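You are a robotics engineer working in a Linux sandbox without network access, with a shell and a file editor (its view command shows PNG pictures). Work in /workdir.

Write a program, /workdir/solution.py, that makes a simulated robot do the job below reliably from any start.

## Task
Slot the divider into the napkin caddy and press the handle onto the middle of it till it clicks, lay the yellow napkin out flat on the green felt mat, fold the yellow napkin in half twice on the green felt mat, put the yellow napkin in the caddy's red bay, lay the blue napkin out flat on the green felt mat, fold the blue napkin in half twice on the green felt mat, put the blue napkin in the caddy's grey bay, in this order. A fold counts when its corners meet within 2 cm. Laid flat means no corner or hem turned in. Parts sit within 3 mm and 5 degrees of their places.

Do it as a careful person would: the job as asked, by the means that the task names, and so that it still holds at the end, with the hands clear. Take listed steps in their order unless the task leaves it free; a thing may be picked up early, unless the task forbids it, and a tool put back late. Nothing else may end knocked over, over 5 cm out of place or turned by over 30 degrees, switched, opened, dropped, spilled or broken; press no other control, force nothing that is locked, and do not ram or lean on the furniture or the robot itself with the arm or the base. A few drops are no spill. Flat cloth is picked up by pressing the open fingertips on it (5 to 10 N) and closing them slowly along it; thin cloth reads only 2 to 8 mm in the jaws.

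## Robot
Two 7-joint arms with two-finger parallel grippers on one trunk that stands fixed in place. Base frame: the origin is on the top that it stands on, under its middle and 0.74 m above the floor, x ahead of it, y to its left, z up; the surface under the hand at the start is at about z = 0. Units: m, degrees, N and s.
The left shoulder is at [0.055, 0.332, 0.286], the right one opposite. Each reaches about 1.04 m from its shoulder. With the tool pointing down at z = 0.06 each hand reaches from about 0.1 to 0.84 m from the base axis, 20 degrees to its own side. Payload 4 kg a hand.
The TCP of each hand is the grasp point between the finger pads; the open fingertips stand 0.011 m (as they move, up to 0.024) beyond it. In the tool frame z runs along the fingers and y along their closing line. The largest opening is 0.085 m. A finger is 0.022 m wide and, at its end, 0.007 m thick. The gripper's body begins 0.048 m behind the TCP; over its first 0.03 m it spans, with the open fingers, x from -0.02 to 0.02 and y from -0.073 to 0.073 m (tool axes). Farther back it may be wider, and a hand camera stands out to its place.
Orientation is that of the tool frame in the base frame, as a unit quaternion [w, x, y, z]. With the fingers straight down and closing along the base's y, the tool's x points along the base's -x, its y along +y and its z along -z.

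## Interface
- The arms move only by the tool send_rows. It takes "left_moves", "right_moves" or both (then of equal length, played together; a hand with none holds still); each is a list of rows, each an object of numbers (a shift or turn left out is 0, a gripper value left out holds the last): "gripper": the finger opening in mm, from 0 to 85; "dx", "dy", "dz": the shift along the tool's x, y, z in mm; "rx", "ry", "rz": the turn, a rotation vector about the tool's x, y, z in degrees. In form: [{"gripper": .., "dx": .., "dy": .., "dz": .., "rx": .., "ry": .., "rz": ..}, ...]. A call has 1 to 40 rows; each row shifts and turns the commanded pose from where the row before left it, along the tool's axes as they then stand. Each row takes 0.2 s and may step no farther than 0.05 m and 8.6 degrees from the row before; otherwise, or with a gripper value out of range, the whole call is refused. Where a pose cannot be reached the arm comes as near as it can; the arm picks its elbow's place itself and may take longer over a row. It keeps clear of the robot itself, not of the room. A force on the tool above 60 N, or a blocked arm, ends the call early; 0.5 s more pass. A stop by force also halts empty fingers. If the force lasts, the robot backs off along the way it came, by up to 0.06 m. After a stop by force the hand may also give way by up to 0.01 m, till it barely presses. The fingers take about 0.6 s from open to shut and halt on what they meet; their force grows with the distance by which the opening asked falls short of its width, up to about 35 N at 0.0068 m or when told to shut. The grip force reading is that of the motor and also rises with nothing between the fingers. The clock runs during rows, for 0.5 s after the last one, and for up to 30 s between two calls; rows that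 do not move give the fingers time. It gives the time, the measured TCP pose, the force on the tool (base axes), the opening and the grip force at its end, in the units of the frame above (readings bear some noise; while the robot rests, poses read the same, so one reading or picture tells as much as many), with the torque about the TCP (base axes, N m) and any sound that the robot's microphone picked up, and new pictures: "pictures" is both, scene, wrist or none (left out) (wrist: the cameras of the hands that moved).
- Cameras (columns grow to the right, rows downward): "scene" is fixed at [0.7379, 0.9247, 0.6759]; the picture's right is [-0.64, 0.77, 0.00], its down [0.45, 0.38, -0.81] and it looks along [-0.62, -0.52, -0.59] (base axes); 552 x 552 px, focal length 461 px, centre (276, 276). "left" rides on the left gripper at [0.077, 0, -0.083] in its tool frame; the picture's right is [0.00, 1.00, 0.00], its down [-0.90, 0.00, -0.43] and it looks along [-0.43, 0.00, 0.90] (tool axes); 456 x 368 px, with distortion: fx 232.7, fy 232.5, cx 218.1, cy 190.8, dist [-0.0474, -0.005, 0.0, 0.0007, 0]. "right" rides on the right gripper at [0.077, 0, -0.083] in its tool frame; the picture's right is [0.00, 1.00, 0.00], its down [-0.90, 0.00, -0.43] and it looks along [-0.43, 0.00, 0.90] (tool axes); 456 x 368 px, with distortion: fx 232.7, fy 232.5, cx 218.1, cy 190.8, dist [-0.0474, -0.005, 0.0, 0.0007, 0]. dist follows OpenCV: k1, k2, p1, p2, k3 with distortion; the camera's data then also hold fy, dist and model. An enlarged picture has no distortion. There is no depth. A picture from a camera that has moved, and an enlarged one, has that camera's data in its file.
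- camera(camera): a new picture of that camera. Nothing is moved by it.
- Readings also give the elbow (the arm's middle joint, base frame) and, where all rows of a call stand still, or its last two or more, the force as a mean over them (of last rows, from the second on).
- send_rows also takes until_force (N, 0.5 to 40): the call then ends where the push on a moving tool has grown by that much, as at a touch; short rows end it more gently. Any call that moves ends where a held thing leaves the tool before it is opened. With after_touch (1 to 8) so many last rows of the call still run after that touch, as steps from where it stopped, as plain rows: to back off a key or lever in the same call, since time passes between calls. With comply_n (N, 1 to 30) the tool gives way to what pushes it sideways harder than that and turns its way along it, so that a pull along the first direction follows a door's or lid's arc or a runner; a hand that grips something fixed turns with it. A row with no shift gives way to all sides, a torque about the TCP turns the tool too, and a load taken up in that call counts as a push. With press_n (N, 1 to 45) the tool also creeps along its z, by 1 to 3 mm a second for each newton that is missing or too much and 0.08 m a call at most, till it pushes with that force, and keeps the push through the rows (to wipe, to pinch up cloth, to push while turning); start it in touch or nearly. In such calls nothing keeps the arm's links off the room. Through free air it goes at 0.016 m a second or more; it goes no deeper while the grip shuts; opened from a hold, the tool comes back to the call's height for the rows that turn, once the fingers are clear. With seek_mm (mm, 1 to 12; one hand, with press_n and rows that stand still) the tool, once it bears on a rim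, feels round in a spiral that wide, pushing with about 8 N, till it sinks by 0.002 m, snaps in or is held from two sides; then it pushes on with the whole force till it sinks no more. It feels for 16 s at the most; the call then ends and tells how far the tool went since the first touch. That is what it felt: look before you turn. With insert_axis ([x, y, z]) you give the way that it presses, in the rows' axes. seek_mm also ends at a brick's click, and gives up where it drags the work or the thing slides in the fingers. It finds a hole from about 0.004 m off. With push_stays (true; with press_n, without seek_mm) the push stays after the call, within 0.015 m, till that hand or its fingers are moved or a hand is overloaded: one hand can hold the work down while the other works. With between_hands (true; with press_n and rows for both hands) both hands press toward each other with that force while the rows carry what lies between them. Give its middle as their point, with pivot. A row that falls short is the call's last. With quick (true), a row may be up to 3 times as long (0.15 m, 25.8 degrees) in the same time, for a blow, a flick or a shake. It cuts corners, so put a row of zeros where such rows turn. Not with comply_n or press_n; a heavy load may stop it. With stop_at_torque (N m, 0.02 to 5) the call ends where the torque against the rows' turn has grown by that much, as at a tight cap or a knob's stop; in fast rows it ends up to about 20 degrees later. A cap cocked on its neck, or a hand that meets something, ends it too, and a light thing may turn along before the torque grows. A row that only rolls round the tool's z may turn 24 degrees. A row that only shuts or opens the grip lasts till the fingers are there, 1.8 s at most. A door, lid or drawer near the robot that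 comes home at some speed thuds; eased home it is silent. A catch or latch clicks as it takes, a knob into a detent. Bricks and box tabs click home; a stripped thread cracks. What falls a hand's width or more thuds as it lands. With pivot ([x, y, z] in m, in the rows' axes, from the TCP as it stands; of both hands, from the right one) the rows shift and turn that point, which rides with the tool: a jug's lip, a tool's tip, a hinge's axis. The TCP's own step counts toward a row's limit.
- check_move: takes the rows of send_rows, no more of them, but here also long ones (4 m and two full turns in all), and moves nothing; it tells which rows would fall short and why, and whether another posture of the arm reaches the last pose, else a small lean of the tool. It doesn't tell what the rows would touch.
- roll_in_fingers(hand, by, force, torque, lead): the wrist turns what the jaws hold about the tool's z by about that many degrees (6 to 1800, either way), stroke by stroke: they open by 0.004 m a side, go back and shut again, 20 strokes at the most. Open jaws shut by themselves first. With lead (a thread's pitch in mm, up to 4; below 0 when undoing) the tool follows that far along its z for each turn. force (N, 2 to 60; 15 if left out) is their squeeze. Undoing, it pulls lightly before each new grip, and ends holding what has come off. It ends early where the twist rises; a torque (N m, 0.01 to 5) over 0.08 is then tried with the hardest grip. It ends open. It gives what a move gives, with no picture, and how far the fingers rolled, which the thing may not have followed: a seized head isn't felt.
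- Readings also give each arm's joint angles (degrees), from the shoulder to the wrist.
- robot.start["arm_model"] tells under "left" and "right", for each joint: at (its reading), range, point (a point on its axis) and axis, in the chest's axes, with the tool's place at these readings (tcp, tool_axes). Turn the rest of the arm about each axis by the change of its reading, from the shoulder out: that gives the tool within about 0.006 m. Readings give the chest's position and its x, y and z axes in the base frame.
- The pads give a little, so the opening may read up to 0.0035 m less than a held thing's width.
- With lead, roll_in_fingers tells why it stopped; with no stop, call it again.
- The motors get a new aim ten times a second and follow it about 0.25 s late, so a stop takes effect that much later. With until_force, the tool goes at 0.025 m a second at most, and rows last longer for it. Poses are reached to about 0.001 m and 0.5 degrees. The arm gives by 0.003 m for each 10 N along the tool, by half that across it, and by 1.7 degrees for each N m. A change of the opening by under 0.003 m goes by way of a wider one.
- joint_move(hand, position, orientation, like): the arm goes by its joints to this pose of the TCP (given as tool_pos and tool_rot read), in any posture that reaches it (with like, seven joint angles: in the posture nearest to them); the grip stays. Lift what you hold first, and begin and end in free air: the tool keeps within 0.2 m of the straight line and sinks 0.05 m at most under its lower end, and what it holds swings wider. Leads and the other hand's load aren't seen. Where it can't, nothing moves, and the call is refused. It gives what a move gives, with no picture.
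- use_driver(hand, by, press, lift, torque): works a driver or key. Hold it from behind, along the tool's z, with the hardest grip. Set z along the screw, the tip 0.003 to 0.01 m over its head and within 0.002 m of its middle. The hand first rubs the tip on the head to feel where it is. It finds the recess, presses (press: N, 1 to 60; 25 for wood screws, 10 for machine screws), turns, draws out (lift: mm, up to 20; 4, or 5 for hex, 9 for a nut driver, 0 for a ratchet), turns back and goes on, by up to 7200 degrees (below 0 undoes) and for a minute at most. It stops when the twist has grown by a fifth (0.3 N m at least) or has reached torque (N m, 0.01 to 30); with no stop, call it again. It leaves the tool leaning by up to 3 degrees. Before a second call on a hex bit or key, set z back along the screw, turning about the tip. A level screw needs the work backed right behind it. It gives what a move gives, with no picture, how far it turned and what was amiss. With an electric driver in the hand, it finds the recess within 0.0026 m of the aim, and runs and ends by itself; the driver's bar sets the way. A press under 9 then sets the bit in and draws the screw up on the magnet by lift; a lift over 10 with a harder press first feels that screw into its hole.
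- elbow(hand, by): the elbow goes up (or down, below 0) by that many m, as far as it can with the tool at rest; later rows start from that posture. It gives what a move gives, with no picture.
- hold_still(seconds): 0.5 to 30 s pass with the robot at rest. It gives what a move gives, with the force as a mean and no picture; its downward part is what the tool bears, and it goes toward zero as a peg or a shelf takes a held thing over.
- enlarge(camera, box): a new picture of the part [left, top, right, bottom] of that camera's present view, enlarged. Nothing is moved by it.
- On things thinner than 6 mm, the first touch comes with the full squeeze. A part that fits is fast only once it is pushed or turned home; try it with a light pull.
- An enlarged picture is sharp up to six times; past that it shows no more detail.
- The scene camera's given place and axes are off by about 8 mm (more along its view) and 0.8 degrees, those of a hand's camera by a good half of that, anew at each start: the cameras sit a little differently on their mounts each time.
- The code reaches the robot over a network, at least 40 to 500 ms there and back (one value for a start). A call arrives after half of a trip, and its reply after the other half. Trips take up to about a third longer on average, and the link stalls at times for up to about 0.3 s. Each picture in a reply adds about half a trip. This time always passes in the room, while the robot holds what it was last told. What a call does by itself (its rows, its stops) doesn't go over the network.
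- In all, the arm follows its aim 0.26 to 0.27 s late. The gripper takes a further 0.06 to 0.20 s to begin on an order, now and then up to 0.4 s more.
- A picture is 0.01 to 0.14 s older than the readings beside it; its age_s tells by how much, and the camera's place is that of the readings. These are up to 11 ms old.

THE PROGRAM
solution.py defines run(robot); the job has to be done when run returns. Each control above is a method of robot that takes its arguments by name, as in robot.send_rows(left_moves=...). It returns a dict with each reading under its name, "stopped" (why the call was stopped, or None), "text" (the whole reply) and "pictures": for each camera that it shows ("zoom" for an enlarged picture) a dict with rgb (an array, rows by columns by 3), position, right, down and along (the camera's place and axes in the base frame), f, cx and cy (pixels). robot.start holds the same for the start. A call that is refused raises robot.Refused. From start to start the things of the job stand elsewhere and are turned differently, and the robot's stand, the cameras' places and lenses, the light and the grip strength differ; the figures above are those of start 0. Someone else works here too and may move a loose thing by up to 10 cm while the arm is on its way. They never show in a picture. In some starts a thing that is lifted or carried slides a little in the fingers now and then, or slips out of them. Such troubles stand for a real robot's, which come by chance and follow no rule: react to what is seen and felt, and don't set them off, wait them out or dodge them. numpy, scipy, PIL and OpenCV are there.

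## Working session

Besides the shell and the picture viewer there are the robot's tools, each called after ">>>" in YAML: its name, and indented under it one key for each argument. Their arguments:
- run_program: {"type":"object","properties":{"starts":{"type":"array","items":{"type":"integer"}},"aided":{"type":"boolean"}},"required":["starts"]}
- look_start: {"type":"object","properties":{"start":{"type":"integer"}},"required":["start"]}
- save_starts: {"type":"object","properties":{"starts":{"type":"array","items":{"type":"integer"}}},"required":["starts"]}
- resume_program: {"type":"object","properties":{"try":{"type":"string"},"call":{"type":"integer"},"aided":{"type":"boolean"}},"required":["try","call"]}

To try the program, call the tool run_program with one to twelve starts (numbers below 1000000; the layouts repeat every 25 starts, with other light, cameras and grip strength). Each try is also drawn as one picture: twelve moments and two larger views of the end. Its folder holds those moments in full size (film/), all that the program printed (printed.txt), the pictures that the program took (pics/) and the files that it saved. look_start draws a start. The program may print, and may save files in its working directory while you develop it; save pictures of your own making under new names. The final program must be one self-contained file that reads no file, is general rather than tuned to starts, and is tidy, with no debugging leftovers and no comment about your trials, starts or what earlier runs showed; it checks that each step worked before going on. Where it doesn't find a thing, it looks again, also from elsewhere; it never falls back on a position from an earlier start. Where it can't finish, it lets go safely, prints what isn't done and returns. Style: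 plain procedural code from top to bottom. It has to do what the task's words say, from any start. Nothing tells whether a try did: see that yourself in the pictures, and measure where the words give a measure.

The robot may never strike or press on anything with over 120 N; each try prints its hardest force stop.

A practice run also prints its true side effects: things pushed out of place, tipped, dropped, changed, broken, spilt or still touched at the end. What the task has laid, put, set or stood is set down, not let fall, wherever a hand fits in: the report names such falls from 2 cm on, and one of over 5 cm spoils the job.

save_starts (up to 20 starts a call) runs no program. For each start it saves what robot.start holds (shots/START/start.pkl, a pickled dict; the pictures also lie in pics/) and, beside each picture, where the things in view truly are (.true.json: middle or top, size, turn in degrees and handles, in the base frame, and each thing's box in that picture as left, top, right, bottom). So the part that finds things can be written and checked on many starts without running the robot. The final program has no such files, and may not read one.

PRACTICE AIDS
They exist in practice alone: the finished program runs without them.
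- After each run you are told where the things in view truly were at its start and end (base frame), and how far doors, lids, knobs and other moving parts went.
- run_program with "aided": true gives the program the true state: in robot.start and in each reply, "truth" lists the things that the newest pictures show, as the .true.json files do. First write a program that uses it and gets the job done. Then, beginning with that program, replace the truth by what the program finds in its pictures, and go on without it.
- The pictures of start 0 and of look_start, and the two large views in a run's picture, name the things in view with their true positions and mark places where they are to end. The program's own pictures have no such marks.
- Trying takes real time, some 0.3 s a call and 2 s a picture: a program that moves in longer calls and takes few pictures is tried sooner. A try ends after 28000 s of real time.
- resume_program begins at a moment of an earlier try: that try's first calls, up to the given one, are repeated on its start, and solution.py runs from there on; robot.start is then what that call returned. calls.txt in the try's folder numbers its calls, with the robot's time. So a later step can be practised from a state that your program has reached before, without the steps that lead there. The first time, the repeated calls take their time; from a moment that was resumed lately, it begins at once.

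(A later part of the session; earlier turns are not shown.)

```bash
cd /workdir && cat src/10_core.py src/50_cloth.py
```

```text
"""Assemble the napkin caddy, then spread, fold and stow the yellow and the blue napkin.

Lengths are in m and angles in degrees, in the robot's base frame. A hand's "stance" is
[x, y, z, yaw, lean_x, lean_y]: the place of its shut fingertips, the heading of its camera side,
and how far the fingers lean from straight down toward x and y. A "pose" is (TCP, rotation matrix).
"""
import cv2
import numpy as np
from scipy import ndimage
from scipy.optimize import least_squares
from scipy.spatial.transform import Rotation

HANDS = ("left", "right")
CAMERAS = ("left", "right", "scene")
OTHER = {"left": "right", "right": "left"}
UPPER_ARM, FOREARM, WRIST_TO_TCP, TCP_TO_TIP = 0.4208, 0.3143, 0.3095, 0.024
GIVE = np.array([0.00015, 0.00015, 0.0003])
CAMERA_AT = np.array([0.077, 0.0, -0.083])
CAMERA_AXES = np.array([[0, 1, 0], [-0.903, 0, -0.4296], [-0.4296, 0, 0.903]])
REST = {"left": np.array([0.2, 0.72, 0.22, 0, 0, 0]), "right": np.array([0.35, -0.1, 0.22, 60, 0, 0])}
# Balls that cover a hand: x, y, z in the tool frame, and radius.
HAND_BALLS = np.array([
    [0, 0, 0.005, 0.022], [0, 0.02, -0.02, 0.026], [0, -0.02, -0.02, 0.026],
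    [0, 0.042, -0.057, 0.028], [0, -0.042, -0.057, 0.028], [0, 0, -0.11, 0.046], [-0.032, 0, -0.09, 0.03],
    [0.079, 0, -0.089, 0.027], [0.06, 0.025, -0.14, 0.029], [0.06, -0.025, -0.14, 0.029],
    [0, 0, -0.16, 0.043], [0, 0, -0.21, 0.043], [0, 0, -0.26, 0.048], [0, 0, -0.31, 0.058]])
UP = np.array([0.0, 0.0, 1.0])
MAT_TOP = 0.003

# The robot, its last reply, the poses it was last told, and what has been measured so far.
STATE = {}


class Setback(Exception):
    """A step did not work out; the caller looks again or gives up."""


# ---------------------------------------------------------------- geometry

def unit(vector):
    return np.asarray(vector, float) / max(np.linalg.norm(vector), 1e-12)


def heading(vector):
    return float(np.degrees(np.arctan2(vector[1], vector[0])))


def toward(angle):
    return np.array([np.cos(np.radians(angle)), np.sin(np.radians(angle))])


def wrap(angle, period=360):
    return (angle + period / 2) % period - period / 2


def turn(axes, angles):
    return Rotation.from_euler(axes, angles, degrees=True).as_matrix()


def joined(pose, inner):
    """The pose that is given as inner in the axes of pose."""
    return pose[0] + pose[1] @ inner[0], pose[1] @ inner[1]


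def inverse(pose):
    return -pose[1].T @ pose[0], pose[1].T


def stance(xy, z, yaw, lean=(0, 0)):
    return np.array([xy[0], xy[1], z, yaw, lean[0], lean[1]], float)


def at_height(s, z):
    return np.r_[s[:2], z, s[3:]]


def pose_of(stances):
    s = np.asarray(stances, float)
    zero = np.zeros(s.shape[:-1])
    lean = Rotation.from_rotvec(np.stack([s[..., 5], -s[..., 4], zero], -1), degrees=True)
    yaw = Rotation.from_rotvec(np.stack([zero, zero, s[..., 3]], -1), degrees=True)
    rot = (lean * yaw).as_matrix() * [1, -1, -1]
    return s[..., :3] - TCP_TO_TIP * rot[..., 2], rot


def stance_of(pose):
    pos, rot = pose
    lean = unit(rot[:2, 2]) * np.degrees(np.arccos(np.clip(-rot[2, 2], -1, 1)))
    upright = Rotation.from_rotvec([-lean[1], lean[0], 0], degrees=True).as_matrix() @ rot
    return np.r_[pos + TCP_TO_TIP * rot[:, 2], heading(upright[:, 0]), lean]


def drawn_back(s, by):
    """A stance shifted back along the fingers."""
    return np.r_[s[:3] - by * pose_of(s)[1][:, 2], s[3:]]


# ---------------------------------------------------------------- model of the arms

def solve_arm(hand, pos, rot):
    """Elbow-up joint angles (without the third joint), elbows and wrists for arrays of poses."""
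    shoulder = STATE["shoulder"][hand]
    wrist = pos - WRIST_TO_TCP * rot[:, :, 2]
    w = wrist - shoulder
    azimuth = np.arctan2(w[:, 1], w[:, 0])
    bend = np.arccos(np.clip(((w ** 2).sum(1) - UPPER_ARM ** 2 - FOREARM ** 2) / (2 * UPPER_ARM * FOREARM), -1, 1))
    pitch = (np.arctan2(np.hypot(w[:, 0], w[:, 1]), w[:, 2])
             - np.arctan2(FOREARM * np.sin(bend), UPPER_ARM + FOREARM * np.cos(bend)))
    elbow = shoulder + UPPER_ARM * np.c_[np.sin(pitch) * np.cos(azimuth), np.sin(pitch) * np.sin(azimuth), np.cos(pitch)]
    m = Rotation.from_euler("ZY", np.c_[azimuth, pitch + bend]).inv().as_matrix() @ rot * [-1, -1, 1]
    joints = np.c_[azimuth, pitch, bend, np.arctan2(m[:, 1, 2], m[:, 0, 2]),
                   np.arccos(np.clip(m[:, 2, 2], -1, 1)), np.arctan2(m[:, 2, 1], -m[:, 2, 0])]
    return np.degrees(joints), elbow, wrist


def poses_of_joints(hand, joints):
    upper = turn("ZY", joints[:, :2])
    fore = turn("ZY", np.c_[joints[:, 0], joints[:, 1] + joints[:, 2]])
    rot = fore @ turn("ZYZ", joints[:, 3:]) * [-1, -1, 1]
    reach = UPPER_ARM * upper[:, :, 2] + FOREARM * fore[:, :, 2] + WRIST_TO_TCP * rot[:, :, 2]
    return STATE["shoulder"][hand] + reach, rot


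def joints_at(hand, pose):
    return solve_arm(hand, pose[0][None], pose[1][None])[0][0]


def distance_to(points, boxes):
    return np.min([np.ones(points.shape[:-1])] + [np.linalg.norm(np.maximum(np.abs((points - middle) @ axes) - half, 0), axis=-1)
                                                  for middle, axes, half in boxes], 0)


def clearance(points):
    """How far points are from the caddy and what stands in it."""
    return distance_to(points, STATE["obstacles"])


def arm_body(hand, pos, rot):
    """For arrays of poses: the balls that cover the arm (centres, radii), its ease, and its joint angles.

    Ease is the least margin to a joint's end, the robot's columns, the table and the caddy:
    below 0 a pose is out of the question, from 1 on it is comfortable.
    """
    pos, rot = np.reshape(pos, (-1, 3)), np.reshape(rot, (-1, 3, 3))
    q, elbow, wrist = solve_arm(hand, pos, rot)
    shoulder = STATE["shoulder"][hand]
    grip = pos[:, None] + np.einsum("nij,kj->nki", rot, HAND_BALLS[:, :3])
    links = [wrist + (elbow - wrist) * k for k in (0.2, 0.4, 0.6, 0.8, 1)]
    links += [elbow + (shoulder - elbow) * k for k in (0.2, 0.4, 0.6, 0.8)]
    centres = np.concatenate([grip, np.stack(links, 1)], 1)
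    radii = np.r_[HAND_BALLS[:, 3], 0.05, 0.05, 0.05, 0.058, 0.068, 0.058, 0.055, 0.055, 0.06]
    outer, size = centres[:, :-5], radii[:-5]
    posts = [(s[:2], low, high, r) for s in STATE["shoulder"].values() for low, high, r in ((0, 0.3, 0.047), (0.27, 0.3, 0.066))]
    posts += [((0, 0), 0, 0.09, 0.05), ((-0.01, 0), 0, 2, 0.035)]
    gap, wide = np.full(len(pos), 1.0), size + 0.008 * (np.arange(len(size)) < 5)
    for xy, low, high, radius in posts:
        beyond = outer[..., 2] - np.clip(outer[..., 2], low, high)
        gap = np.minimum(gap, (np.hypot(np.linalg.norm(outer[..., :2] - xy, axis=2), beyond) - wide - radius).min(1))
    over_table = np.linalg.norm(np.maximum(outer[..., ::2] - (STATE["front"], 0), 0), axis=-1)
    room = (np.minimum(over_table, clearance(outer)) - size)[:, 3:].min(1)
    ease = np.min([(q[:, 1] - 2) / 5, (143 - q[:, 2]) / 6, (q[:, 2] - 18) / 20, (135 - abs(q[:, 3])) / 40, (q[:, 4] - 5) / 14,
                   (113 - q[:, 4]) / 10, (168 - abs(q[:, 5])) / 25, (165 - abs(q[:, 0])) / 10,
                   (np.linalg.norm((wrist - shoulder)[:, :2], axis=1) - 0.14) / 0.06,
                   (gap - 0.014) / 0.016, (room - 0.002) / 0.01], 0)
    return centres, radii, ease, q


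def gap_between(body, other):
    return (np.linalg.norm(body[0][:, :, None] - other[0][:, None], axis=3) - body[1][:, None] - other[1]).min((1, 2))


def ease_of(tracks):
    """The least ease along tracks of poses that are played together; a hand without a track holds still."""
    bodies = {hand: arm_body(hand, *tracks.get(hand, STATE["aim"][hand])) for hand in HANDS}
    if any(np.abs(np.diff(bodies[hand][3], axis=0)).max(initial=0) > 90 for hand in tracks):
        return -1.0
    margins = [bodies[hand][2] for hand in tracks] + [(gap_between(*bodies.values()) - 0.008) / 0.025]
    # A track may begin in a tight spot as long as it gets no tighter.
    return min(m.min() if m[0] > 0.1 or len(m) == 1 else m.min() - m[0] + 0.1 for m in margins)


# ---------------------------------------------------------------- moving

def measured(hand):
    w, x, y, z = STATE["reply"][hand + "_tool_rot"]
    return np.array(STATE["reply"][hand + "_tool_pos"]), Rotation.from_quat([x, y, z, w]).as_matrix()


def opening(hand):
    return STATE["reply"][hand + "_grip_width"]


def force_on(hand):
    return np.array(STATE["reply"].get(hand + "_mean force", STATE["reply"][hand + "_contact_force"]))


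def present(hand, near_yaw=0.0):
    s = stance_of(STATE["aim"][hand])
    s[3] = near_yaw + wrap(s[3] - near_yaw)
    return s


def send(rows, **options):
    """Send rows ({hand: list}). After a stop or a press, the hands' aims are where they have got to."""
    STATE["reply"] = STATE["robot"].send_rows(**{hand + "_moves": rows[hand] for hand in rows}, **options)
    STATE["heard"] += str(STATE["reply"].get("heard", ""))
    STATE["grip"].update({hand: row["gripper"] for hand in rows for row in rows[hand] if "gripper" in row})
    if STATE["reply"]["stopped"] or "press_n" in options:
        for hand in rows:
            pos, rot = measured(hand)
            STATE["aim"][hand] = pos - rot @ (GIVE * (STATE["reply"][hand + "_contact_force"] @ rot)), rot
    return STATE["reply"]["stopped"]


def set_grip(hands, mm, wait=1):
    send({hand: [{"gripper": float(mm)}] + [{"dz": 0.0}] * wait for hand in hands})


def pause(hands, count=3):
    send({hand: [{"dz": 0.0}] * count for hand in hands})


def play(tracks, step=0.04, grip=None, settle=2, **options):
    """Follow finely sampled tracks of poses, easing in and out. Gives True if a touch ended the move.

    grip is an opening in mm, or a first and a last one.
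    """
    cost = np.max([np.maximum(np.linalg.norm(np.diff(pos, axis=0), axis=1) / step,
                              Rotation.from_matrix(rot[:-1].transpose(0, 2, 1) @ rot[1:]).magnitude() / np.radians(7.5))
                   for pos, rot in tracks.values()], 0)
    progress = np.r_[0, np.cumsum(cost + 1e-9)]
    ramp = [0.25, 0.6] if step > 0.006 else []
    speeds = np.array(ramp + [1.0] * int(max(1, np.ceil(progress[-1] - 2 * sum(ramp)))) + ramp[::-1])
    marks = np.interp(np.cumsum(speeds) / speeds.sum() * progress[-1], progress, np.arange(len(progress)))
    rows = {}
    for hand, (pos, rot) in tracks.items():
        p, r = STATE["aim"][hand]
        rows[hand] = []
        for mark in marks:
            i = min(int(mark), len(pos) - 2)
            p_next = pos[i] + (mark - i) * (pos[i + 1] - pos[i])
            r_next = rot[i] @ (Rotation.from_matrix(rot[i].T @ rot[i + 1]) ** (mark - i)).as_matrix()
            change = np.r_[r.T @ (p_next - p) * 1000, Rotation.from_matrix(r.T @ r_next).as_rotvec(degrees=True)]
            rows[hand].append(dict(zip(("dx", "dy", "dz", "rx", "ry", "rz"), change.tolist())))
            if grip is not None:
                rows[hand][-1]["gripper"] = round(float(np.interp(mark, (0, len(pos) - 1), np.resize(grip, 2))), 1)
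            p, r = p_next, r_next
        rows[hand] += [{"dz": 0.0}] * settle
    for first in range(0, len(marks) + settle, 40):
        stopped = send({hand: rows[hand][first:first + 40] for hand in rows}, **options)
        if stopped and "until_force" in options and "as much as was asked" in stopped:
            return True
        if stopped and "left the tool" in stopped and all(STATE["grip"][hand] > 0 for hand in tracks):
            # Cloth that only lay against the open fingers has come away from them.
            done = sum(np.linalg.norm(pos[:-1] - STATE["aim"][hand][0], axis=1) for hand, (pos, _) in tracks.items()).argmin()
            return play({hand: (pos[done:], rot[done:]) for hand, (pos, rot) in tracks.items()}, step, None, settle, **options)
        if stopped:
            raise Setback(stopped)
    for hand, (pos, rot) in tracks.items():
        if np.linalg.norm(measured(hand)[0] - pos[-1]) > (0.012 if settle else 0.025):
            STATE["aim"].update({moved: measured(moved) for moved in tracks})
            raise Setback(f"the {hand} hand fell short of its aim")
        p, r = measured(hand)
        trust = 0.3 if settle else 0.0
        STATE["aim"][hand] = pos[-1] + trust * (p - pos[-1]), rot[-1] @ (Rotation.from_matrix(rot[-1].T @ r) ** trust).as_matrix()
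    return False


def track_through(stances, samples=12):
    stances = np.array(stances)
    marks = np.linspace(0, len(stances) - 1, samples * (len(stances) - 1) + 1)
    return pose_of(np.stack([np.interp(marks, np.arange(len(stances)), column) for column in stances.T], 1))


def move(ways, **options):
    """Go in straight lines through stances ({hand: list}), both hands in step."""
    tracks = {hand: track_through([present(hand, way[0][3]), *way]) for hand, way in ways.items()}
    if ease_of(tracks) < -0.25:
        raise Setback("no clear way for the arms")
    return play(tracks, **options)


def shift(hands, offset, **options):
    return move({hand: [present(hand) + np.r_[offset, 0, 0, 0]] for hand in hands}, **options)


def travel(goals, **options):
    """Bring hands to stances through free air, by the joints, on a way that keeps the arms apart."""
    now = {hand: joints_at(hand, STATE["aim"][hand]) for hand in goals}
    end = {hand: joints_at(hand, pose_of(goals[hand])) for hand in goals}
    floor = {hand: min(present(hand)[2], goals[hand][2], 0.11) - 0.012 for hand in goals}
    routes = {}
    for hand in goals:
        a, b, rest = now[hand], end[hand], joints_at(hand, pose_of(REST[hand]))
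        a_high, b_high = (joints_at(hand, pose_of(at_height(s, max(s[2], 0.17)))) for s in (present(hand), goals[hand]))
        routes[hand] = []
        for way in ([a, b], [a, a_high, b_high, b], [a, rest, rest, b]):
            for timing in ((0, 1), (0, 0.55), (0.45, 1)):
                marks = np.interp(np.linspace(0, 1, 97), timing, (0, len(way) - 1))
                track = poses_of_joints(hand, np.stack([np.interp(marks, range(len(way)), j) for j in np.array(way).T], 1))
                tips = track[0] + TCP_TO_TIP * track[1][:, :, 2]
                if tips[:, 2].min() > floor[hand] and clearance(tips).min() > min(0.025, *(0.7 * clearance(tips[[0, -1]]))):
                    routes[hand].append(track)
    best, best_ease = None, 0.0
    for choice in sorted(np.ndindex(*[len(r) for r in routes.values()]), key=sum):
        tracks = {hand: routes[hand][i] for hand, i in zip(routes, choice)}
        ease = min(ease_of(tracks), 0.6)
        if ease > best_ease + (0.1 if best else 0):
            best, best_ease = tracks, ease
        if best_ease >= 0.5:
            break
    if best is None:
        raise Setback("no clear way for the arms")
    play(best, **options)
    for hand in goals:
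        if np.linalg.norm(STATE["reply"][hand + "_elbow"] - solve_arm(hand, *best[hand])[1][-1]) > 0.11:
            STATE["reply"] = STATE["robot"].elbow(hand=hand, by=0.15)


def easiest(hand, stances, costs, other=None):
    """The stance that is cheapest and comfortable, with the other hand where it is or at the given stance."""
    body = arm_body(hand, *pose_of(stances))
    other_pose = STATE["aim"][OTHER[hand]] if other is None else pose_of(other)
    ease = np.minimum(body[2], (gap_between(body, arm_body(OTHER[hand], *other_pose)) - 0.008) / 0.025)
    way = np.abs(body[3] - joints_at(hand, STATE["aim"][hand])).max(1)
    total = np.where(ease > 0.1, np.array(costs) + 2 * np.maximum(1 - ease, 0) + way / 300, np.inf)
    if not np.isfinite(total.min()):
        raise Setback(f"out of the {hand} hand's reach")
    return np.array(stances[int(total.argmin())])


def variants(wanted, slack):
    """Stances near a wanted one, with their departures from it and what these cost.

    slack tells how many degrees matter little: of twist, of lean about the closing line, and of lean along it.
    """
    steps = [np.linspace(-2, 2, count) if amount else [0] for amount, count in zip(slack, (5, 11, 7))]
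    units = np.array(np.meshgrid(*steps)).reshape(3, -1).T
    away = units * slack
    yaw = wanted[3] + away[:, 0]
    lean = wanted[4:] + away[:, 1:2] * toward(yaw).T + away[:, 2:] * toward(yaw + 90).T
    stances = np.c_[np.tile(wanted[:3], (len(away), 1)), yaw, lean]
    if wanted[2] <= MAT_TOP:
        # On the table it is the fingertips' lower edge, not their middle, that has to be at the place.
        across = pose_of(stances)[1][:, :, 0]
        stances[:, :3] += 0.009 * np.clip(across[:, 2:] / 0.17, -1, 1) * across
    return stances, away, (units ** 2).sum(1)


def cheapest_chain(stages, extra):
    """One variant from each stage, so that their costs and the changes between them add up to the least."""
    total, pointers = stages[0]["cost"] + extra[0], []
    for stage, more in zip(stages[1:], extra[1:]):
        through = total[:, None] + stage["change"]
        pointers.append(through.argmin(0))
        total = through.min(0) + stage["cost"] + more
    chain = [int(total.argmin())]
    for pointer in pointers[::-1]:
        chain.insert(0, int(pointer[chain[0]]))
    return chain, total.min()


def fit_ways(wanted, slacks, flips=(0, 180)):
    """Twist and lean the wanted stances ({hand: list}) till the arms can pass through them in step.

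    A flip turns a hand about its fingers for the whole way; a hand without stances is at rest.
    Gives the cost and the ways, or (inf, None).
    """
    def strain(ease):
        return 3 * np.clip(1 - ease, 0, 1) ** 2 + 30 * np.maximum(0.2 - ease, 0)

    def stages_of(hand, flip):
        stages = []
        for s, slack in zip(wanted[hand], slacks):
            stances, away, cost = variants(s + [0, 0, 0, flip, 0, 0], slack)
            centres, radii, ease, joints = arm_body(hand, *pose_of(stances))
            for body in resting:
                ease = np.minimum(ease, (gap_between((centres, radii), body) - 0.008) / 0.025)
            keep = ease >= min(0, ease.max())
            stage = {"stances": stances[keep], "away": away[keep], "joints": joints[keep], "body": (centres[keep], radii),
                     "cost": (cost + strain(ease))[keep]}
            if stages:
                stage["change"] = (((stages[-1]["away"][:, None] - stage["away"]) / 25) ** 2).sum(2) + (
                    np.abs(stages[-1]["joints"][:, None] - stage["joints"]).max(2) / 70) ** 4
            stages.append(stage)
        return stages

    resting = [arm_body(hand, *pose_of(REST[hand])) for hand in HANDS if hand not in wanted]
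    options = {hand: [stages_of(hand, flip) for flip in flips] for hand in wanted}
    best = np.inf, None
    for choice in np.ndindex(*[len(flips)] * len(wanted)):
        stages = {hand: options[hand][i] for hand, i in zip(wanted, choice)}
        chains = {hand: cheapest_chain(stages[hand], [0] * len(slacks)) for hand in wanted}
        if sum(cost for _, cost in chains.values()) > best[0]:
            continue
        for hand, weight in zip(HANDS * 3, (0.03, 0.1, 0.3, 1, 1, 1)) if len(wanted) == 2 else ():
            others = [(stage["body"][0][i:i + 1], stage["body"][1]) for stage, i in zip(stages[OTHER[hand]], chains[OTHER[hand]][0])]
            chains[hand] = cheapest_chain(stages[hand], [weight * strain((gap_between(stage["body"], other) - 0.008) / 0.025)
                                                         for stage, other in zip(stages[hand], others)])
        ways = {hand: [stage["stances"][i] for stage, i in zip(stages[hand], chains[hand][0])] for hand in wanted}
        cost = sum(cost for _, cost in chains.values())
        bodies = [arm_body(hand, *track_through(way, 6)) for hand, way in ways.items()]
        if cost < best[0] and min(body[2].min() for body in bodies) > -0.1 and gap_between(*bodies, *resting).min() > 0.008:
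            best = cost, ways
    return best


# ---------------------------------------------------------------- seeing a napkin

CELL = 0.001
SIDE, FIRST_STRIPE = 0.275, 0.034
NAPKINS = ("yellow", "blue")


def beyond_mat(points):
    """How far points lie beyond the mat's edge; below 0 they are on it."""
    middle, axes = STATE["mat"]
    return (np.abs((np.asarray(points)[..., :2] - middle[:2]) @ axes[:2, :2]) - MAT_HALF[:2]).max(-1)


def hull_mask(view, points, grid):
    """Which cells of a level grid lie behind the convex body round these points, as seen by a camera."""
    return sample(dict(view, free=outline_mask(view, points)), grid)[1]


def napkin_in(view, colour, middle, half=0.3, z=MAT_TOP + 0.002, within=None):
    """The napkin as seen from above: picture, mask and outline (anticlockwise, a point each mm), or None.

    It is sought between the points given as within, or else outside the caddy.
    """
    grid = level_grid(middle, half, z, CELL)
    rgb, seen = sample(view, grid)
    caddy = np.concatenate([corners_of(box[:2], box[2] + 0.003) for box in STATE["obstacles"]])
    seen &= ~hull_mask(view, caddy, grid) if within is None else hull_mask(view, within, grid)
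    smooth = cv2.GaussianBlur(rgb, (0, 0), 0.8)
    dyed = opened(coloured(smooth, colour) & seen, 1)
    body = largest(opened(closed(dyed, 5), 3))
    if body.sum() < 2500:
        return None
    near = cv2.dilate(body.astype(np.uint8), disc(8)) > 0
    mask = closed(dyed & near, 5)
    felt = opened(coloured(smooth, "felt") & seen, 2)
    if felt.sum() > 500:
        on_mat = beyond_mat(grid) < -0.004
        light = on_mat & near & seen & (smooth[..., 0] > 1.7 * np.median(smooth[felt][:, 0])) & closed(mask, 12)
        mask = (mask & ~on_mat) | closed((dyed & near) | light, 2)
    mask = ndimage.binary_fill_holes(largest(opened(mask, 1)))
    contour = max(cv2.findContours(mask.astype(np.uint8), cv2.RETR_EXTERNAL, cv2.CHAIN_APPROX_NONE)[0], key=len)[::-1, 0]
    line = ndimage.gaussian_filter1d(grid[contour[:, 1], contour[:, 0], :2], 1.2, axis=0, mode="wrap")
    length = np.r_[0, np.cumsum(np.linalg.norm(np.diff(line, axis=0), axis=1))]
    outline = np.stack([np.interp(np.arange(0, length[-1], CELL), length, c) for c in line.T], 1)
    tint = np.subtract(*chroma(smooth))
    hidden = cv2.erode(seen.astype(np.uint8), disc(3), borderValue=0) == 0
    others = opened(coloured(smooth, NAPKINS[colour == "yellow"]) | coloured(smooth, "teal"), 3) & seen
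    return {"rgb": rgb, "mask": mask, "origin": grid[0, 0, :2], "outline": outline, "middle": grid[mask][:, :2].mean(0),
            "area": mask.sum() * CELL ** 2, "hidden": hidden, "whole": (mask & hidden).sum() < 12, "eye": view["pos"],
            "paleness": 1 - tint / np.median(tint[mask]), "others": grid[others][::20, :2]}


def cell_of(napkin, xy):
    return np.clip(np.round((np.asarray(xy) - napkin["origin"]) / CELL).astype(int), 0, len(napkin["mask"]) - 1)


def value_at(napkin, name, xy):
    cell = cell_of(napkin, xy)
    return napkin[name][cell[..., 1], cell[..., 0]]


def inward_at(napkin, point):
    """The way from a point of the outline into the cloth."""
    cloth = napkin["origin"] + 2 * CELL * np.argwhere(napkin["mask"][::2, ::2])[:, ::-1]
    return unit(cloth[np.linalg.norm(cloth - point, axis=1) < 0.04].mean(0) - point)


def tips_of(napkin):
    """The outline's convex points, each with its chance of being one of the napkin's own corners.

    The stripes keep farther from a corner than from any other point of the hem.
    """
    line = napkin["outline"]

    def bend(span):
        ahead, behind = np.roll(line, -span, 0) - line, line - np.roll(line, span, 0)
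        return wrap(np.degrees(np.arctan2(ahead[:, 1], ahead[:, 0]) - np.arctan2(behind[:, 1], behind[:, 0])))

    inner = cv2.erode(napkin["mask"].astype(np.uint8), disc(4)) > 0
    stripes = napkin["origin"] + CELL * np.argwhere(inner & (napkin["paleness"] > 0.3))[:, ::-1]
    sharp = bend(6) + bend(16)
    tips = []
    for i in np.flatnonzero((sharp == ndimage.maximum_filter1d(sharp, 21, mode="wrap")) & (sharp > 55)):
        sides = [unit(line[(i + 24 * way) % len(line)] - line[(i + 4 * way) % len(line)]) for way in (1, -1)]
        angle = np.degrees(np.arccos(np.clip(sides[0] @ sides[1], -1, 1)))
        plain = np.linalg.norm(stripes - line[i], axis=1).min(initial=0.04)
        chance = np.interp(plain, (0.018, 0.027), (0.15, 0.65)) * np.interp(sharp[i], (70, 140), (0.15, 1))
        inward = inward_at(napkin, line[i])
        # Fingers that stand half on the mat's edge get a poor hold.
        grasps = [line[i] + (np.interp(angle, (50, 80), (0.031, 0.025)) + more) * inward for more in (0, 0.006, 0.012, 0.018)]
        grasp = min(grasps, key=lambda point: -0.002 < beyond_mat(point) < 0.016)
        if not value_at(napkin, "hidden", line[i]):
            tips.append({"at": line[i], "index": i, "inward": inward, "angle": angle, "score": chance, "grasp": grasp})
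    return tips


def look_at_napkin(colour, near=None):
    """Look down on the napkin with the hand that is better placed; search for it if it is not near the given point."""
    middle, yaw, looks = STATE["mat"][0][:2], 0, 0
    for lookout in middle + np.array([[0, -0.2], [0, -0.2], [0.05, 0], [0.05, -0.4], [-0.15, -0.3], [0.05, 0.1], [0.05, 0]]):
        if near is None:
            travel(REST, grip=85)
            napkin = napkin_in(snapshot("scene"), colour, middle - (0.1, 0.15), 0.38)
            near = lookout if napkin is None else napkin["middle"]
        hand = "left" if near[1] > 0.27 else "right"
        napkin = napkin_in(look_down(hand, near, 0.46 if hand == "left" else 0.38, yaw), colour, near)
        if napkin is None:
            near = None
            continue
        low, high, looks = napkin["outline"].min(0) - 0.02, napkin["outline"].max(0) + 0.02, looks + 1
        if napkin["whole"] or looks > 1:
            box = [[x, y, 0] for x in (low[0], high[0]) for y in (low[1], high[1])]
            return napkin_in(close_up(hand, box), colour, (low + high) / 2) or napkin
        near, yaw = (low + high) / 2, 90 * (high - low)[::-1].argmax() * (-1 if hand == "left" else 1)
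    raise Setback(f"the {colour} napkin is not in sight")
```

```bash
cd /workdir && cat src/90_dev.py; cat exp/r2.py exp/common.py exp/all.py exp/go.py tools/b.sh tools/build.py; diff exp/old_fold3.py src/70_fold.py
```

```text
# ---------------------------------------------------------------- DEV
import pickle, os, time, traceback, sys
np.set_printoptions(precision=4, suppress=True, linewidth=220)
DEV = {"n": 0, "calls": 0, "truth": {}, "t0": time.time()}
def dev_log(*a):
    if DEV.get("offline"):
        if DEV["offline"] > 1: print(*a)
        return
    with open("log.txt", "a") as f: print("[%d %.0fs]" % (DEV["calls"], STATE["reply"]["t"]), *[round(float(x), 4) if isinstance(x, (float, np.floating)) else x for x in a], file=f)
def dev_view(view):
    DEV["n"] += 1
    view["id"] = "%03d_%s_%s" % (DEV["calls"], view["camera"], sys._getframe(2).f_code.co_name)
    view["truth"] = dict(DEV["truth"]); view["mat"] = STATE.get("mat"); view["caddy"] = STATE.get("caddy")
    os.makedirs("v", exist_ok=True)
    pickle.dump(view, open("v/%s.pkl" % view["id"], "wb"))
def dev_img(name, rgb):
    if DEV.get("offline"): DEV["img"] = rgb; return
    os.makedirs("d", exist_ok=True)
    cv2.imwrite("d/%03d_%s.png" % (DEV["calls"], name), np.clip(rgb, 0, 255).astype(np.uint8)[:, :, ::-1])
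def dev_snap(name, p, half=0.2, camera="scene"):
    p = np.r_[p, 0][:3]
    v = close_up(camera, [p + half * np.array(d) for d in np.r_[np.eye(3), -np.eye(3)]])
    im = v["rgb"].copy()
    for n, t in DEV["truth"].items():
        if n.endswith("napkin"):
            for i, u in enumerate(project(v, t["own_corners"]).astype(int)):
                cv2.circle(im, tuple(map(int, u)), 3, (255, 0, 0), 1); cv2.putText(im, str(i), (int(u[0]) + 4, int(u[1]) - 4), 0, 0.45, (255, 0, 0))
    dev_img(name, im)
def dev_truth(name, tag=""):
    t = DEV["truth"].get(name)
    if t:
        dev_log("TRUTH", tag, name, *[t[k] for k in ("own_corners", "lies_open", "top_z", "centre", "yaw", "tilt") if k in t])
    return t
def dev_mark(tag):
    dev_log("MARK", tag, "real", round(time.time() - DEV["t0"]))
    pickle.dump({k: v for k, v in STATE.items() if k != "robot"}, open("state_%03d.pkl" % DEV["calls"], "wb"))
class DevRobot:
    def __init__(self, robot):
        self.r = robot; self.start = robot.start; self.Refused = robot.Refused
        DEV["truth"].update({t["name"]: t for t in robot.start.get("truth", [])})
    def __getattr__(self, name):
        def call(**kw):
            r = getattr(self.r, name)(**kw); DEV["calls"] += 1
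            DEV["truth"].update({t["name"]: t for t in r.get("truth", [])})
            if "t" in r:
                hs = [h for h in HANDS if h + "_moves" in kw or kw.get("hand") == h]
                st = [f.name for f in traceback.extract_stack()[:-1] if f.filename.endswith("solution.py") and f.name not in ("send", "play", "run")]
                extra = {k: r[k] for k in r if not k.startswith(("left_", "right_", "chest", "stopped")) and "allow" not in k and k not in ("text", "t", "truth", "pictures")}
                with open("calls.log", "a") as f:
                    print(DEV["calls"], r["t"], ">".join(st[-3:]), [len(v) for k, v in kw.items() if k.endswith("moves")][:1], {k: v for k, v in kw.items() if not k.endswith("moves")} or "",
                          *["%s %s w%.1f F%s j%d/%d" % (h[0].upper(), ",".join("%.1f" % (1000 * x) for x in r[h + "_tool_pos"]), ",".join("%.1f" % x for x in r[h + "_contact_force"]) and 1000 * r[h + "_grip_width"], ",".join("%.1f" % x for x in r[h + "_contact_force"]), r[h + "_joint angles"][1], r[h + "_joint angles"][2]) for h in hs], (r["stopped"] or "")[:110], extra or "", file=f)
            return r
        return call
def dev_resume(robot):
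    """Restore the state that was saved at the moment this run resumes from."""
    import glob
    if robot.start.get("t", 1) == 0: return False
    for f in sorted(glob.glob("/workdir/runs/*/state_*.pkl"), reverse=True):
        s = pickle.load(open(f, "rb"))
        if -0.3 < robot.start["t"] - s["reply"]["t"] < 6 and all(np.allclose(s["reply"][h + "_joint angles"], robot.start[h + "_joint angles"], atol=0.8) for h in HANDS):
            STATE.update(s); STATE.setdefault("front", s["mat"][0][0] + 0.223); STATE.update(robot=robot, reply=robot.start); DEV["calls"] = int(f[-7:-4]); dev_log("RESUMED", f); return True
    raise SystemExit("no state %s" % {k: v for k, v in robot.start.items() if k == "t" or "joint" in k})
def dev_napkin(name, nap, colour, picks=(), tips=None, truth=None):
    im = np.clip(nap["rgb"] * 1.4, 0, 255).astype(np.uint8).copy()
    px = lambda p: tuple(int(v) for v in cell_of(nap, np.asarray(p)[:2]))
    for p in nap["outline"][::4]: im[px(p)[::-1]] = (255, 255, 255)
    for t in tips if tips is not None else tips_of(nap):
        cv2.circle(im, px(t["at"]), 2, (0, 255, 255), 1)
        cv2.putText(im, "%d" % (100 * t["score"] if "score" in t else t["angle"]), px(t["at"] - 0.018 * t["inward"] + [-0.008, 0.004]), 0, 0.38, (0, 255, 255))
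    t = (truth or DEV["truth"]).get(colour + " napkin")
    for i, c in enumerate(t["own_corners"] if t else []):
        cv2.circle(im, px(c), 4, (255, 0, 0), 1); cv2.putText(im, str(i), px(np.array(c) + [0.005, -0.003, 0]), 0, 0.45, (255, 0, 0))
    for p in picks: cv2.drawMarker(im, px(p), (255, 0, 255), cv2.MARKER_TILTED_CROSS, 8, 2)
    c = np.clip(cell_of(nap, (nap["outline"].min(0) + nap["outline"].max(0)) / 2), 200, max(200, len(im) - 200))
    dev_img(name, im[c[1] - 200:c[1] + 200, c[0] - 200:c[0] + 200])
def dev_tips(tag, hands=HANDS, half=0.05):
    for h in hands:
        p, r = measured(h); dev_snap(tag + h[0], p + 0.024 * r[:, 2] + 0.015 * r[:, 0], half, h)
def dev_fit(name, views, pose, share):
    dev_log("fit", name, pose[0], round(heading(pose[1][:, 0]), 2), "tilt", round(np.degrees(pose[1][2, 0]), 2), round(share, 2))
    for j, v in enumerate(views):
        im = np.clip(v["rgb"] * 1.3, 0, 255).astype(np.uint8)
        for (i, w, line, sights, count), miss in zip(*DEV["seen"]):
            if w is v:
                a, b = project(v, pose[0] + line @ pose[1].T)
                for u in (a, b): cv2.circle(im, tuple(int(round(x)) for x in u), 2, (0, 128, 255), 1)
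                for u, m in zip(project(v, v["pos"] + sights @ v["axes"]), miss):
                    cv2.circle(im, tuple(int(round(x)) for x in u), 1, (0, 255, 0) if abs(m) < 1.2 else (255, 0, 255), -1)
        dev_img("fit%s%d" % (name, j), im)
def dev_error():
    e = sys.exc_info()
    dev_log("ERROR", repr(e[1]), " > ".join("%s:%d" % (f.name, f.lineno) for f in traceback.extract_tb(e[2])[-5:]))
def dev_pairs(colour):
    if colour + " napkin" not in DEV["truth"]: return [0] * 6
    c = np.array(dev_truth(colour + " napkin")["own_corners"]); return sorted(int(1000 * np.linalg.norm(c[i] - c[j])) for i in range(4) for j in range(i))
def dev_look(colour, napkin, memory):
    p = dev_pairs(colour); dev_mark("look")
    if memory["stage"]:
        dev_log("NOTE", "F%d@%d" % (memory["stage"], DEV["calls"]), *(p[:2] if memory["stage"] == 1 else p[-1:])); dev_napkin("fold%d" % memory["stage"], napkin, colour, tips=[])
    if STATE["reply"]["t"] > DEV.get("until", 1e9) + 100 * bool(memory["stage"]): raise TimeoutError
def dev_bay(colour, napkin):
    if napkin is not None: dev_napkin("bay", napkin, colour, tips=[])
    dev_log("NOTE", "BAY", dev_pairs(colour)[-1]); dev_mark("look")
job = run
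def dev_overhang(colour):
    if colour + " napkin" not in DEV["truth"]: return []
    snapshot("scene"); return (1000 * (np.array(DEV["truth"][colour + " napkin"]["own_corners"])[:, 0] - STATE["front"])).astype(int)
def dev_corners(tag):
    if DEV["colour"] + " napkin" not in DEV["truth"]: return
    dev_snap("lay" + tag, [STATE["front"] - 0.03, STATE["mat"][0][1] - 0.09, 0], 0.1); c = np.array(DEV["truth"][DEV["colour"] + " napkin"]["own_corners"])
    dev_log("NOTE", tag, *["%d:%d,%d" % (i, *(1000 * (p[:2] - [STATE["front"], STATE["mat"][0][1] - 0.032]))) for i, p in enumerate(c)])
def run(robot):
    robot=DevRobot(robot);DEV['until']=470;begin(robot)
    try:
        succeeds(survey);t=DEV['truth']['caddy handle'];c=t['centre'];g=bay_of('blue')[0]
        try:
            w=fit_ways({'left':[stance(c,z,t['yaw']) for z in (0.12,0.01,0.12)]+[stance(g,z,t['yaw']) for z in (0.12,0.052,0.13)]},[(0,10,0)]*6)[1]
            travel({'left':w['left'][0]},grip=45,settle=0);move(stages(w,1,2),step=0.025);set_grip(['left'],0);move(stages(w,2,5));let_go(stages(w,5),45)
        except Exception: dev_error();clear_hands()
        STATE['fitted']=2;note_caddy(STATE['caddy'])
        for colour in NAPKINS: fold_and_stow(colour);DEV['until']-=150*(STATE['reply']['t']>300)
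    except Exception: dev_error()
def top(tag,near=None,side=True):
    colour=DEV['colour']
    nap=look_at_napkin(colour,STATE['mat'][0][:2] if near is None else near);dev_napkin(tag,nap,colour,tips=[])
    if side: dev_snap('side',np.r_[nap['middle'],0.0],0.05+0.3*np.ptp(nap['outline'],axis=0).max())
    c=np.array(dev_truth(colour+' napkin',tag)['own_corners']);dev_log('PAIRS',sorted(int(1000*np.linalg.norm(c[i]-c[j])) for i in range(4) for j in range(i)),*rectangle_of(nap,0));dev_mark(tag)
    return nap
def which():
    snapshot('scene');DEV['colour']=min(NAPKINS,key=lambda c:np.linalg.norm(DEV['truth'].get(c+' napkin',{'centre':[9,9,9]})['centre']-STATE['mat'][0]))
def dump_yellow():
    snapshot('scene');c=DEV['truth']['yellow napkin']['centre'];to=STATE['caddy'][0][:2]+(0.03,0.06)
    ways=fit_ways({'left':[stance(c,z,0) for z in (0.003,0.1,0.32)]+[stance((0.36,0.5),0.34,0),stance(to,0.34,0),stance(to,0.14,0)]},[(40,20,0)]+[(40,20,20)]*5)[1]
    pinch(ways,70,8);move(stages(ways,1));set_grip(['left'],85)
def run(robot):
    robot=DevRobot(robot);DEV['until']=950
    try: job(robot)
    except Exception: dev_error()
def run(robot):
    robot=DevRobot(robot);dev_resume(robot)
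    colour='blue' if 'memory blue' in STATE else 'yellow';DEV['until']=robot.start['t']+30
    try: fold_and_stow(colour);dev_mark('stowed')
    except Exception: dev_error()
cd /workdir; (echo "import glob; VAR=max(int(f.split('/')[-1][:3]) for f in glob.glob('/workdir/runs/*') if glob.glob(f+'/film.png'))-$(ls runs | tail -n 1 | cut -c1-3 | sed 's/^0*//')"; cat exp/common.py exp/$1.py) > /tmp/main.py; python3 tools/build.py dev /tmp/main.py; rm -f view/a.png; date +%T
import sys,glob,re
# build.py dev [main file] | final
parts=sorted(glob.glob('/workdir/src/[1-8]*.py'))
s=''.join(open(p).read() for p in parts)
if sys.argv[1]=='final':
    s=''.join(l for l in s.splitlines(True) if not l.rstrip().endswith('# DEV')).rstrip()+'\n'
else:
    s+=open('/workdir/src/90_dev.py').read()
    open('/workdir/tools/sol.py','w').write(s)
    if len(sys.argv)>2: s+=open(sys.argv[2]).read()
compile(s,'s','exec')
if sys.argv[1]!='lib': open('/workdir/solution.py','w').write(s)
5,6c5,6
< # How a folded napkin is drawn into its bay and left: the fingertips' way from the bay's middle, their height, and the fingers' pitch.
< STOWING_ARC = [(-0.125, 0.2, 0), (-0.125, 0.13, 0), (-0.05, 0.1, 10), (0.014, 0.055, 20), (0.029, 0.018, 20), (0.036, 0.05, 12), (0.036, 0.12, 0)]
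---
> # How a folded napkin is drawn into its bay and left: the fingertips' way from where they let go, their height, and the fingers' pitch.
> STOWING_ARC = [(-0.18, 0.225, 0), (-0.18, 0.15, 0), (-0.092, 0.114, 10), (-0.018, 0.061, 20), (0, 0.018, 20), (0.008, 0.055, 12), (0.008, 0.13, 0)]
9,10c9,10
< # A folded napkin is carried this far off its middle, toward its four loose corners, so that they flop over less.
< OFF_MIDDLE = 0.008
---
> # A napkin that is folded once or twice is held this far off its middle, toward its loose corners, so that they do not flop over.
> OFF_MIDDLE = {1: 0.022, 2: 0.032}
93c93
<     """The middle of the napkin's end that lies toward the table's edge, as the scene camera sees it past the hand."""
---
>     """The napkin's end toward the table's edge (x near its loose corners, y at its middle), as the scene camera sees it past the hand."""
99c99
<         x = np.percentile(line[np.abs(line[:, 1] - expected[1]) < 0.05, 0], 80)
---
>         x = np.percentile(np.r_[0, line[np.abs(line[:, 1] - expected[1] - 0.032) < 0.016, 0]], 80)
111c111
<         wanted = [by_lower_tip(end - (back, 0), z, pitch, mm) + (0, 0, 0, twist, 0, 0) for back, z, pitch, mm, twist in arc]
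---
>         wanted = [by_lower_tip(end + (-back, aside), z, pitch, mm) + (0, 0, 0, twist, 0, 0) for back, aside, z, pitch, mm, twist in arc]
119c119
<     lift_from_edge(middle[1], [(front + 0.02, 0.06, 45), (front + 0.02, 0.16, 30)])
---
>     lift_from_edge(middle[1] + OFF_MIDDLE[1], [(front + 0.02, 0.06, 45), (front + 0.02, 0.16, 30)])
121,123c121,124
<     edge = end[0] - front
<     arc = [(edge - 0.03, hang + 0.025, 0, 0, 0), (edge - 0.035, hang - 0.06, 0, 0, 20), (edge + 0.03, hang - 0.062, 8, 0, 20),
<            (edge + 0.11, hang - 0.093, 18, 0, 10), (0.164, hang - 0.118, 25, 0, 0)]
---
>     # Held off its middle it hangs askew, and so it is drawn askew.
>     edge, off = end[0] - front, OFF_MIDDLE[1]
>     arc = [(back, off * (back - 0.095) / (hang - SIDE / 2), hang - sunk, pitch, 0, twist) for back, sunk, pitch, twist in (
>         (edge - 0.03, -0.025, 0, 0), (edge - 0.035, 0.06, 0, 20), (edge + 0.03, 0.062, 8, 20), (edge + 0.11, 0.093, 18, 10), (0.164, 0.118, 25, 0))]
128,130c129,131
<     end = front_end(colour, end + 0.005) + (-0.006, 0.003)
<     arc = [(0.145, 0.1, 25, 0, 0), (0.085, 0.085, 30, 0, 0), (depth + 0.012, 0.04, 40, 0, 0), (depth, 0.016, 45, 0, 0),
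<            (depth, 0.016, 45, 24, 0), (-0.02, 0.015, 45, 24, 0), (-0.03, 0.06, 45, 24, 0)]
---
>     end = front_end(colour, end + 0.005) + (-0.0035, 0.003)
>     arc = [(0.145, off / 2, 0.1, 25, 0, 0)] + [(back, off, z, pitch, mm, 0) for back, z, pitch, mm in (
>         (0.085, 0.085, 30, 0), (depth + 0.012, 0.04, 40, 0), (depth, 0.016, 45, 0), (depth, 0.016, 45, 24), (-0.02, 0.015, 45, 24), (-0.03, 0.06, 45, 24))]
163c164
<     """The middle of a napkin's bay, and the way along the divider that leads away from the robot."""
---
>     """The middle of a napkin's bay, and the heading on which the divider lies to its left."""
165c166,167
<     return middle[:2] + (1 if colour == "yellow" else -1) * BAY_MIDDLE * axes[:2, 0], np.sign(axes[1, 1]) * axes[:2, 1]
---
>     outward = (1 if colour == "yellow" else -1) * axes[:2, 0]
>     return middle[:2] + BAY_MIDDLE * outward, wrap(heading(outward) + 90)
169,171c171,174
<     bay, out = bay_of(colour)
<     yaw = heading(out) + 90
<     return planned({"left": [stance(bay + s * out + OFF_MIDDLE * toward(yaw), z, yaw, -pitch * out) for s, z, pitch in STOWING_ARC]},
---
>     bay, course = bay_of(colour)
>     aside = OFF_MIDDLE[2] * toward(course + 90)
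>     end, way = bay + 0.029 * toward(course) + aside, unit(0.055 * toward(course) + aside)
>     return planned({"left": [stance(end + s * way, z, course + 90, -pitch * toward(course)) for s, z, pitch in STOWING_ARC]},
178c181
<     flips = [180 * (abs(wrap(above[3])) < 90)]
---
>     flips = [180 * (abs(wrap(above[3] - bay_of(colour)[1] - 90)) > 90)]
180c183
<     lift_from_edge(push_to_edge(colour, napkin)[1] + OFF_MIDDLE, lift, flips)
---
>     lift_from_edge(push_to_edge(colour, napkin)[1] + OFF_MIDDLE[2], lift, flips)
```

```bash
cd /workdir && cat /tmp/v5.py /tmp/v8.py tools/f5.py tools/ed.py; cat /tmp/m.py
```

```text
import sys; sys.path.insert(0,'/workdir/tools')
from f5 import *
rows=[]
for c in cycles(['074','075','086','087','093']):
    if 'F2' not in c: continue
    n,f=c['F1'];nap=nap_at(c['r'],n,c['name'],f-[0,66,0])
    middle,course,half=rectangle_of(nap,0);axes=turn('z',course)[:2,:2].T
    ins=np.arange(0.022,0.07,CELL);o=[]
    for sx in (1,-1):
        P=value_at(nap,'paleness',middle+((half-np.stack(np.meshgrid(ins,ins),-1))*[sx,1])@axes)
        o+=[1000*(ins[ndimage.gaussian_filter1d(P.mean(a),2).argmax()]-FIRST_STRIPE) for a in (0,1)]
    Q=(nap['outline']-middle)@axes.T*1000
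    w=[np.ptp(Q[abs(Q[:,0]-x)<6,1]) for x in (105,-115)]
    mx=lambda k:max(np.linalg.norm(a-b) for a in c[k][1] for b in c[k][1]) if k in c else 0
    rows.append((mx('BAY'),'%s %s L %3d,%3d R %3d,%3d | inset L %3d %3d R %3d %3d | w %d %d len %d ang %4.1f| F2 %d BAY %d'%(c['id'],c['cls'],*(f[0]-f[1])[:2],*(f[3]-f[2])[:2],*o,*w,2000*half[0],course,mx('F2'),mx('BAY'))))
for r in sorted(rows): print(r[1])
import sys; sys.path.insert(0,'/workdir/tools')
from f5 import *
D=pickle.load(open('/tmp/D.pkl','rb'));rows=[];ims=[]
for id,cls,k,f,first,course,nap,v in D:
    middle,course,half=rectangle_of(nap,course);axes=turn('z',course)[:2,:2].T
    T=(f[:,:2]/1000-middle)@axes.T
    if T[:,1].mean()<0: axes=axes*[[1],[-1]];T=T*[1,-1]
    T=1000*(T-half);Q=1000*((nap['outline']-middle)@axes.T-half)
    mx=lambda P:max(np.linalg.norm(a-b) for a in P for b in P)
    if mx(f)>60: continue
    A,B=Q[(Q@(1,0.4)).argmax()],Q[(Q@(0.4,1)).argmax()]
    ins=np.arange(0.022,0.07,CELL);al=np.arange(0.012,0.034,CELL);C=[]
    for a in (0,1):
        G=np.stack(np.meshgrid(ins,al),-1)[...,::1-2*a]
        C.append(-1000*(ins[ndimage.gaussian_filter1d(value_at(nap,'paleness',middle+(half-G)@axes).mean(0),2).argmax()]-first[a]))
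    C=np.array(C)
    rows.append((mx(f),'%s %s %s 3d %d xy %d est %d (AB %d)  C %d,%d L0 %d,%d'%(id,cls,k,mx(f),mx(T),mx([A,B,C]),mx([A,B]),*C,*T[0]),mx(T),mx([A,B,C])))
    u=np.arange(-0.055,0.015,0.0005);G=middle+(half+np.stack(np.meshgrid(u,u),-1))@axes
    im=np.clip(sample(v,np.dstack([G,np.full(G.shape[:2],0.008)]))[0]*1.3,0,255).astype(np.uint8).copy()
    off=(A+B)/2-(T[(T@(1,.4)).argmax()]+T[(T@(.4,1)).argmax()])/2
    for p,col in zip(T+off,((255,0,0),(255,0,255),(0,255,255),(0,0,255))): cv2.circle(im,tuple(int(x) for x in (p+55)*2),2,col,-1)
    cv2.putText(im,'%s%s %d/%d'%(id[:-1],k[0],mx(f),mx([A,B,C])),(2,12),0,0.42,(0,0,0));ims.append((mx(f),im))
R=np.array([(r[0],r[2],r[3]) for r in rows]);print(np.corrcoef(R.T).round(2))
print(' '.join('%d/%d/%d'%tuple(r) for r in R[R[:,0].argsort()]))
ims=[i for _,i in sorted(ims,key=lambda t:-t[0])][:36]
cv2.imwrite('/workdir/view/a.png',np.vstack([np.hstack(ims[i:i+9]) for i in range(0,36,9)])[:,:,::-1])
import sys,pickle,re,glob; sys.path.insert(0,'/workdir/tools')
from mock import *
DEV['offline']=1
def nap_at(r,n,name,c):
    STATE.update(pickle.load(open(r+'/state_%03d.pkl'%n,'rb')))
    v=pickle.load(open(glob.glob(r+'/v/%03d_*'%n)[0],'rb'));return napkin_in(v,name.split()[0],c.mean(0)[:2]/1000)
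def cycles(runs):
  for run in runs:
   for r in sorted(glob.glob('/workdir/runs/%s*'%run)):
    flats=[int(f.split('/')[-1].split('_')[0]) for f in glob.glob(r+'/d/*_flat.png')];cur=None
    for l in open(r+'/log.txt'):
        m=re.match(r'\[(\d+) \d+s\] TRUTH  (\w+ napkin) (\[\[.*?\]\])',l)
        if m:
            c=np.array(eval(m.group(3)))*1000;n=int(m.group(1))
            if n in flats:
                if cur: yield cur
                k=np.argsort(-c[:,1]);L,R=(sorted(p,key=lambda k:c[k,0]) for p in (k[:2],k[2:]));o=[L[0],L[1],R[1],R[0]]
                cur={'r':r,'id':r.split('start')[-1]+m.group(2)[0],'name':m.group(2),'cls':'eo'[o[0]%2],'flat':(n,c[o])}
        m=re.search(r'NOTE (F1|F2|PU|BAY|H|L)\b',l)
        if m and cur: cur.setdefault(m.group(1),(n,c[o]))
    if cur: yield cur
def skew_of(nap):
    sq,gap,_=square_round_napkin(nap);a=wrap(heading(sq[1]-sq[0]),90);P=(nap['outline']-sq.mean(0))@turn('z',a)[:2,:2]*1000
    fit=lambda ax,s:np.polyfit(*(lambda q:(q[:,1-ax]/137,q[:,ax]-s*137.5))(P[(s*P[:,ax]>120)&(abs(P[:,1-ax])<115)]),1)[0]
    return sum(fit(a,s) for a in (0,1) for s in (1,-1))/2
if __name__=='__main__':
  rows=[]
  for c in cycles(sys.argv[1:]):
    if 'F1' not in c: continue
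    s=skew_of(nap_at(c['r'],c['flat'][0],c['name'],c['flat'][1]));f=c['F1'][1]
    t='%s %s s%4.1f z%2d %2d %2d %2d|F1 L %3d,%3d R %3d,%3d'%(c['id'],c['cls'],s,*c['flat'][1][:,2],*(f[0]-f[1])[:2],*(f[3]-f[2])[:2])
    for k in ('F2','BAY'):
        if k in c:
            d=c[k][1];mx=max(np.linalg.norm(a-b) for a in d for b in d);d=d-d[2]*[1,1,0]
            if k=='BAY': d=np.c_[d[:,1],-d[:,0],d[:,2]]
            t+='|%s %2d '%(k,mx)+' '.join('%3d,%3d,%2d'%tuple(p) for p in d[[0,1,3]])
    rows.append((s,t))
  for _,t in sorted(rows): print(t)
def sub(f,*pairs):
    s=open(f).read()
    for a,b in zip(pairs[::2],pairs[1::2]):
        assert s.count(a)==1,(f,a,s.count(a))
        s=s.replace(a,b)
    open(f,'w').write(s)
def between(f,a,b,new):
    s=open(f).read();i=s.index(a);j=s.index(b,i);open(f,'w').write(s[:i]+new+s[j:])
import sys;sys.path.insert(0,'/workdir/tools')
from mock import *
DEV['offline']=1;DEV['colour']='x';sol.refind_caddy=lambda v:None
sol.dev_log=lambda *a: print(a[1][:6],"%.0f"%a[2],end=' | ') if a[0]=='plan' else None
for n in map(int,sys.argv[1:]):
    mock(n);STATE['fitted']=2;note_caddy(STATE['caddy']);print('\n',n,end=' ')
    try:
        c=first_fold(flat_middle()+0.136*np.array([[1,1],[-1,1],[-1,-1],[1,-1]]));look_down('left',c,0.46,0)
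        sol.front_end=lambda c,e:e;sol.rectangle_of=lambda n,k:(n,0,(0.137,0.066));c=second_fold('x',c);look_down('left',c,0.46,0)
        for col in NAPKINS:
            sol.rectangle_of=lambda n,k:(n,0,(0.069,0.066));stow(col,c);travel(REST)
    except Exception: print(err())
```

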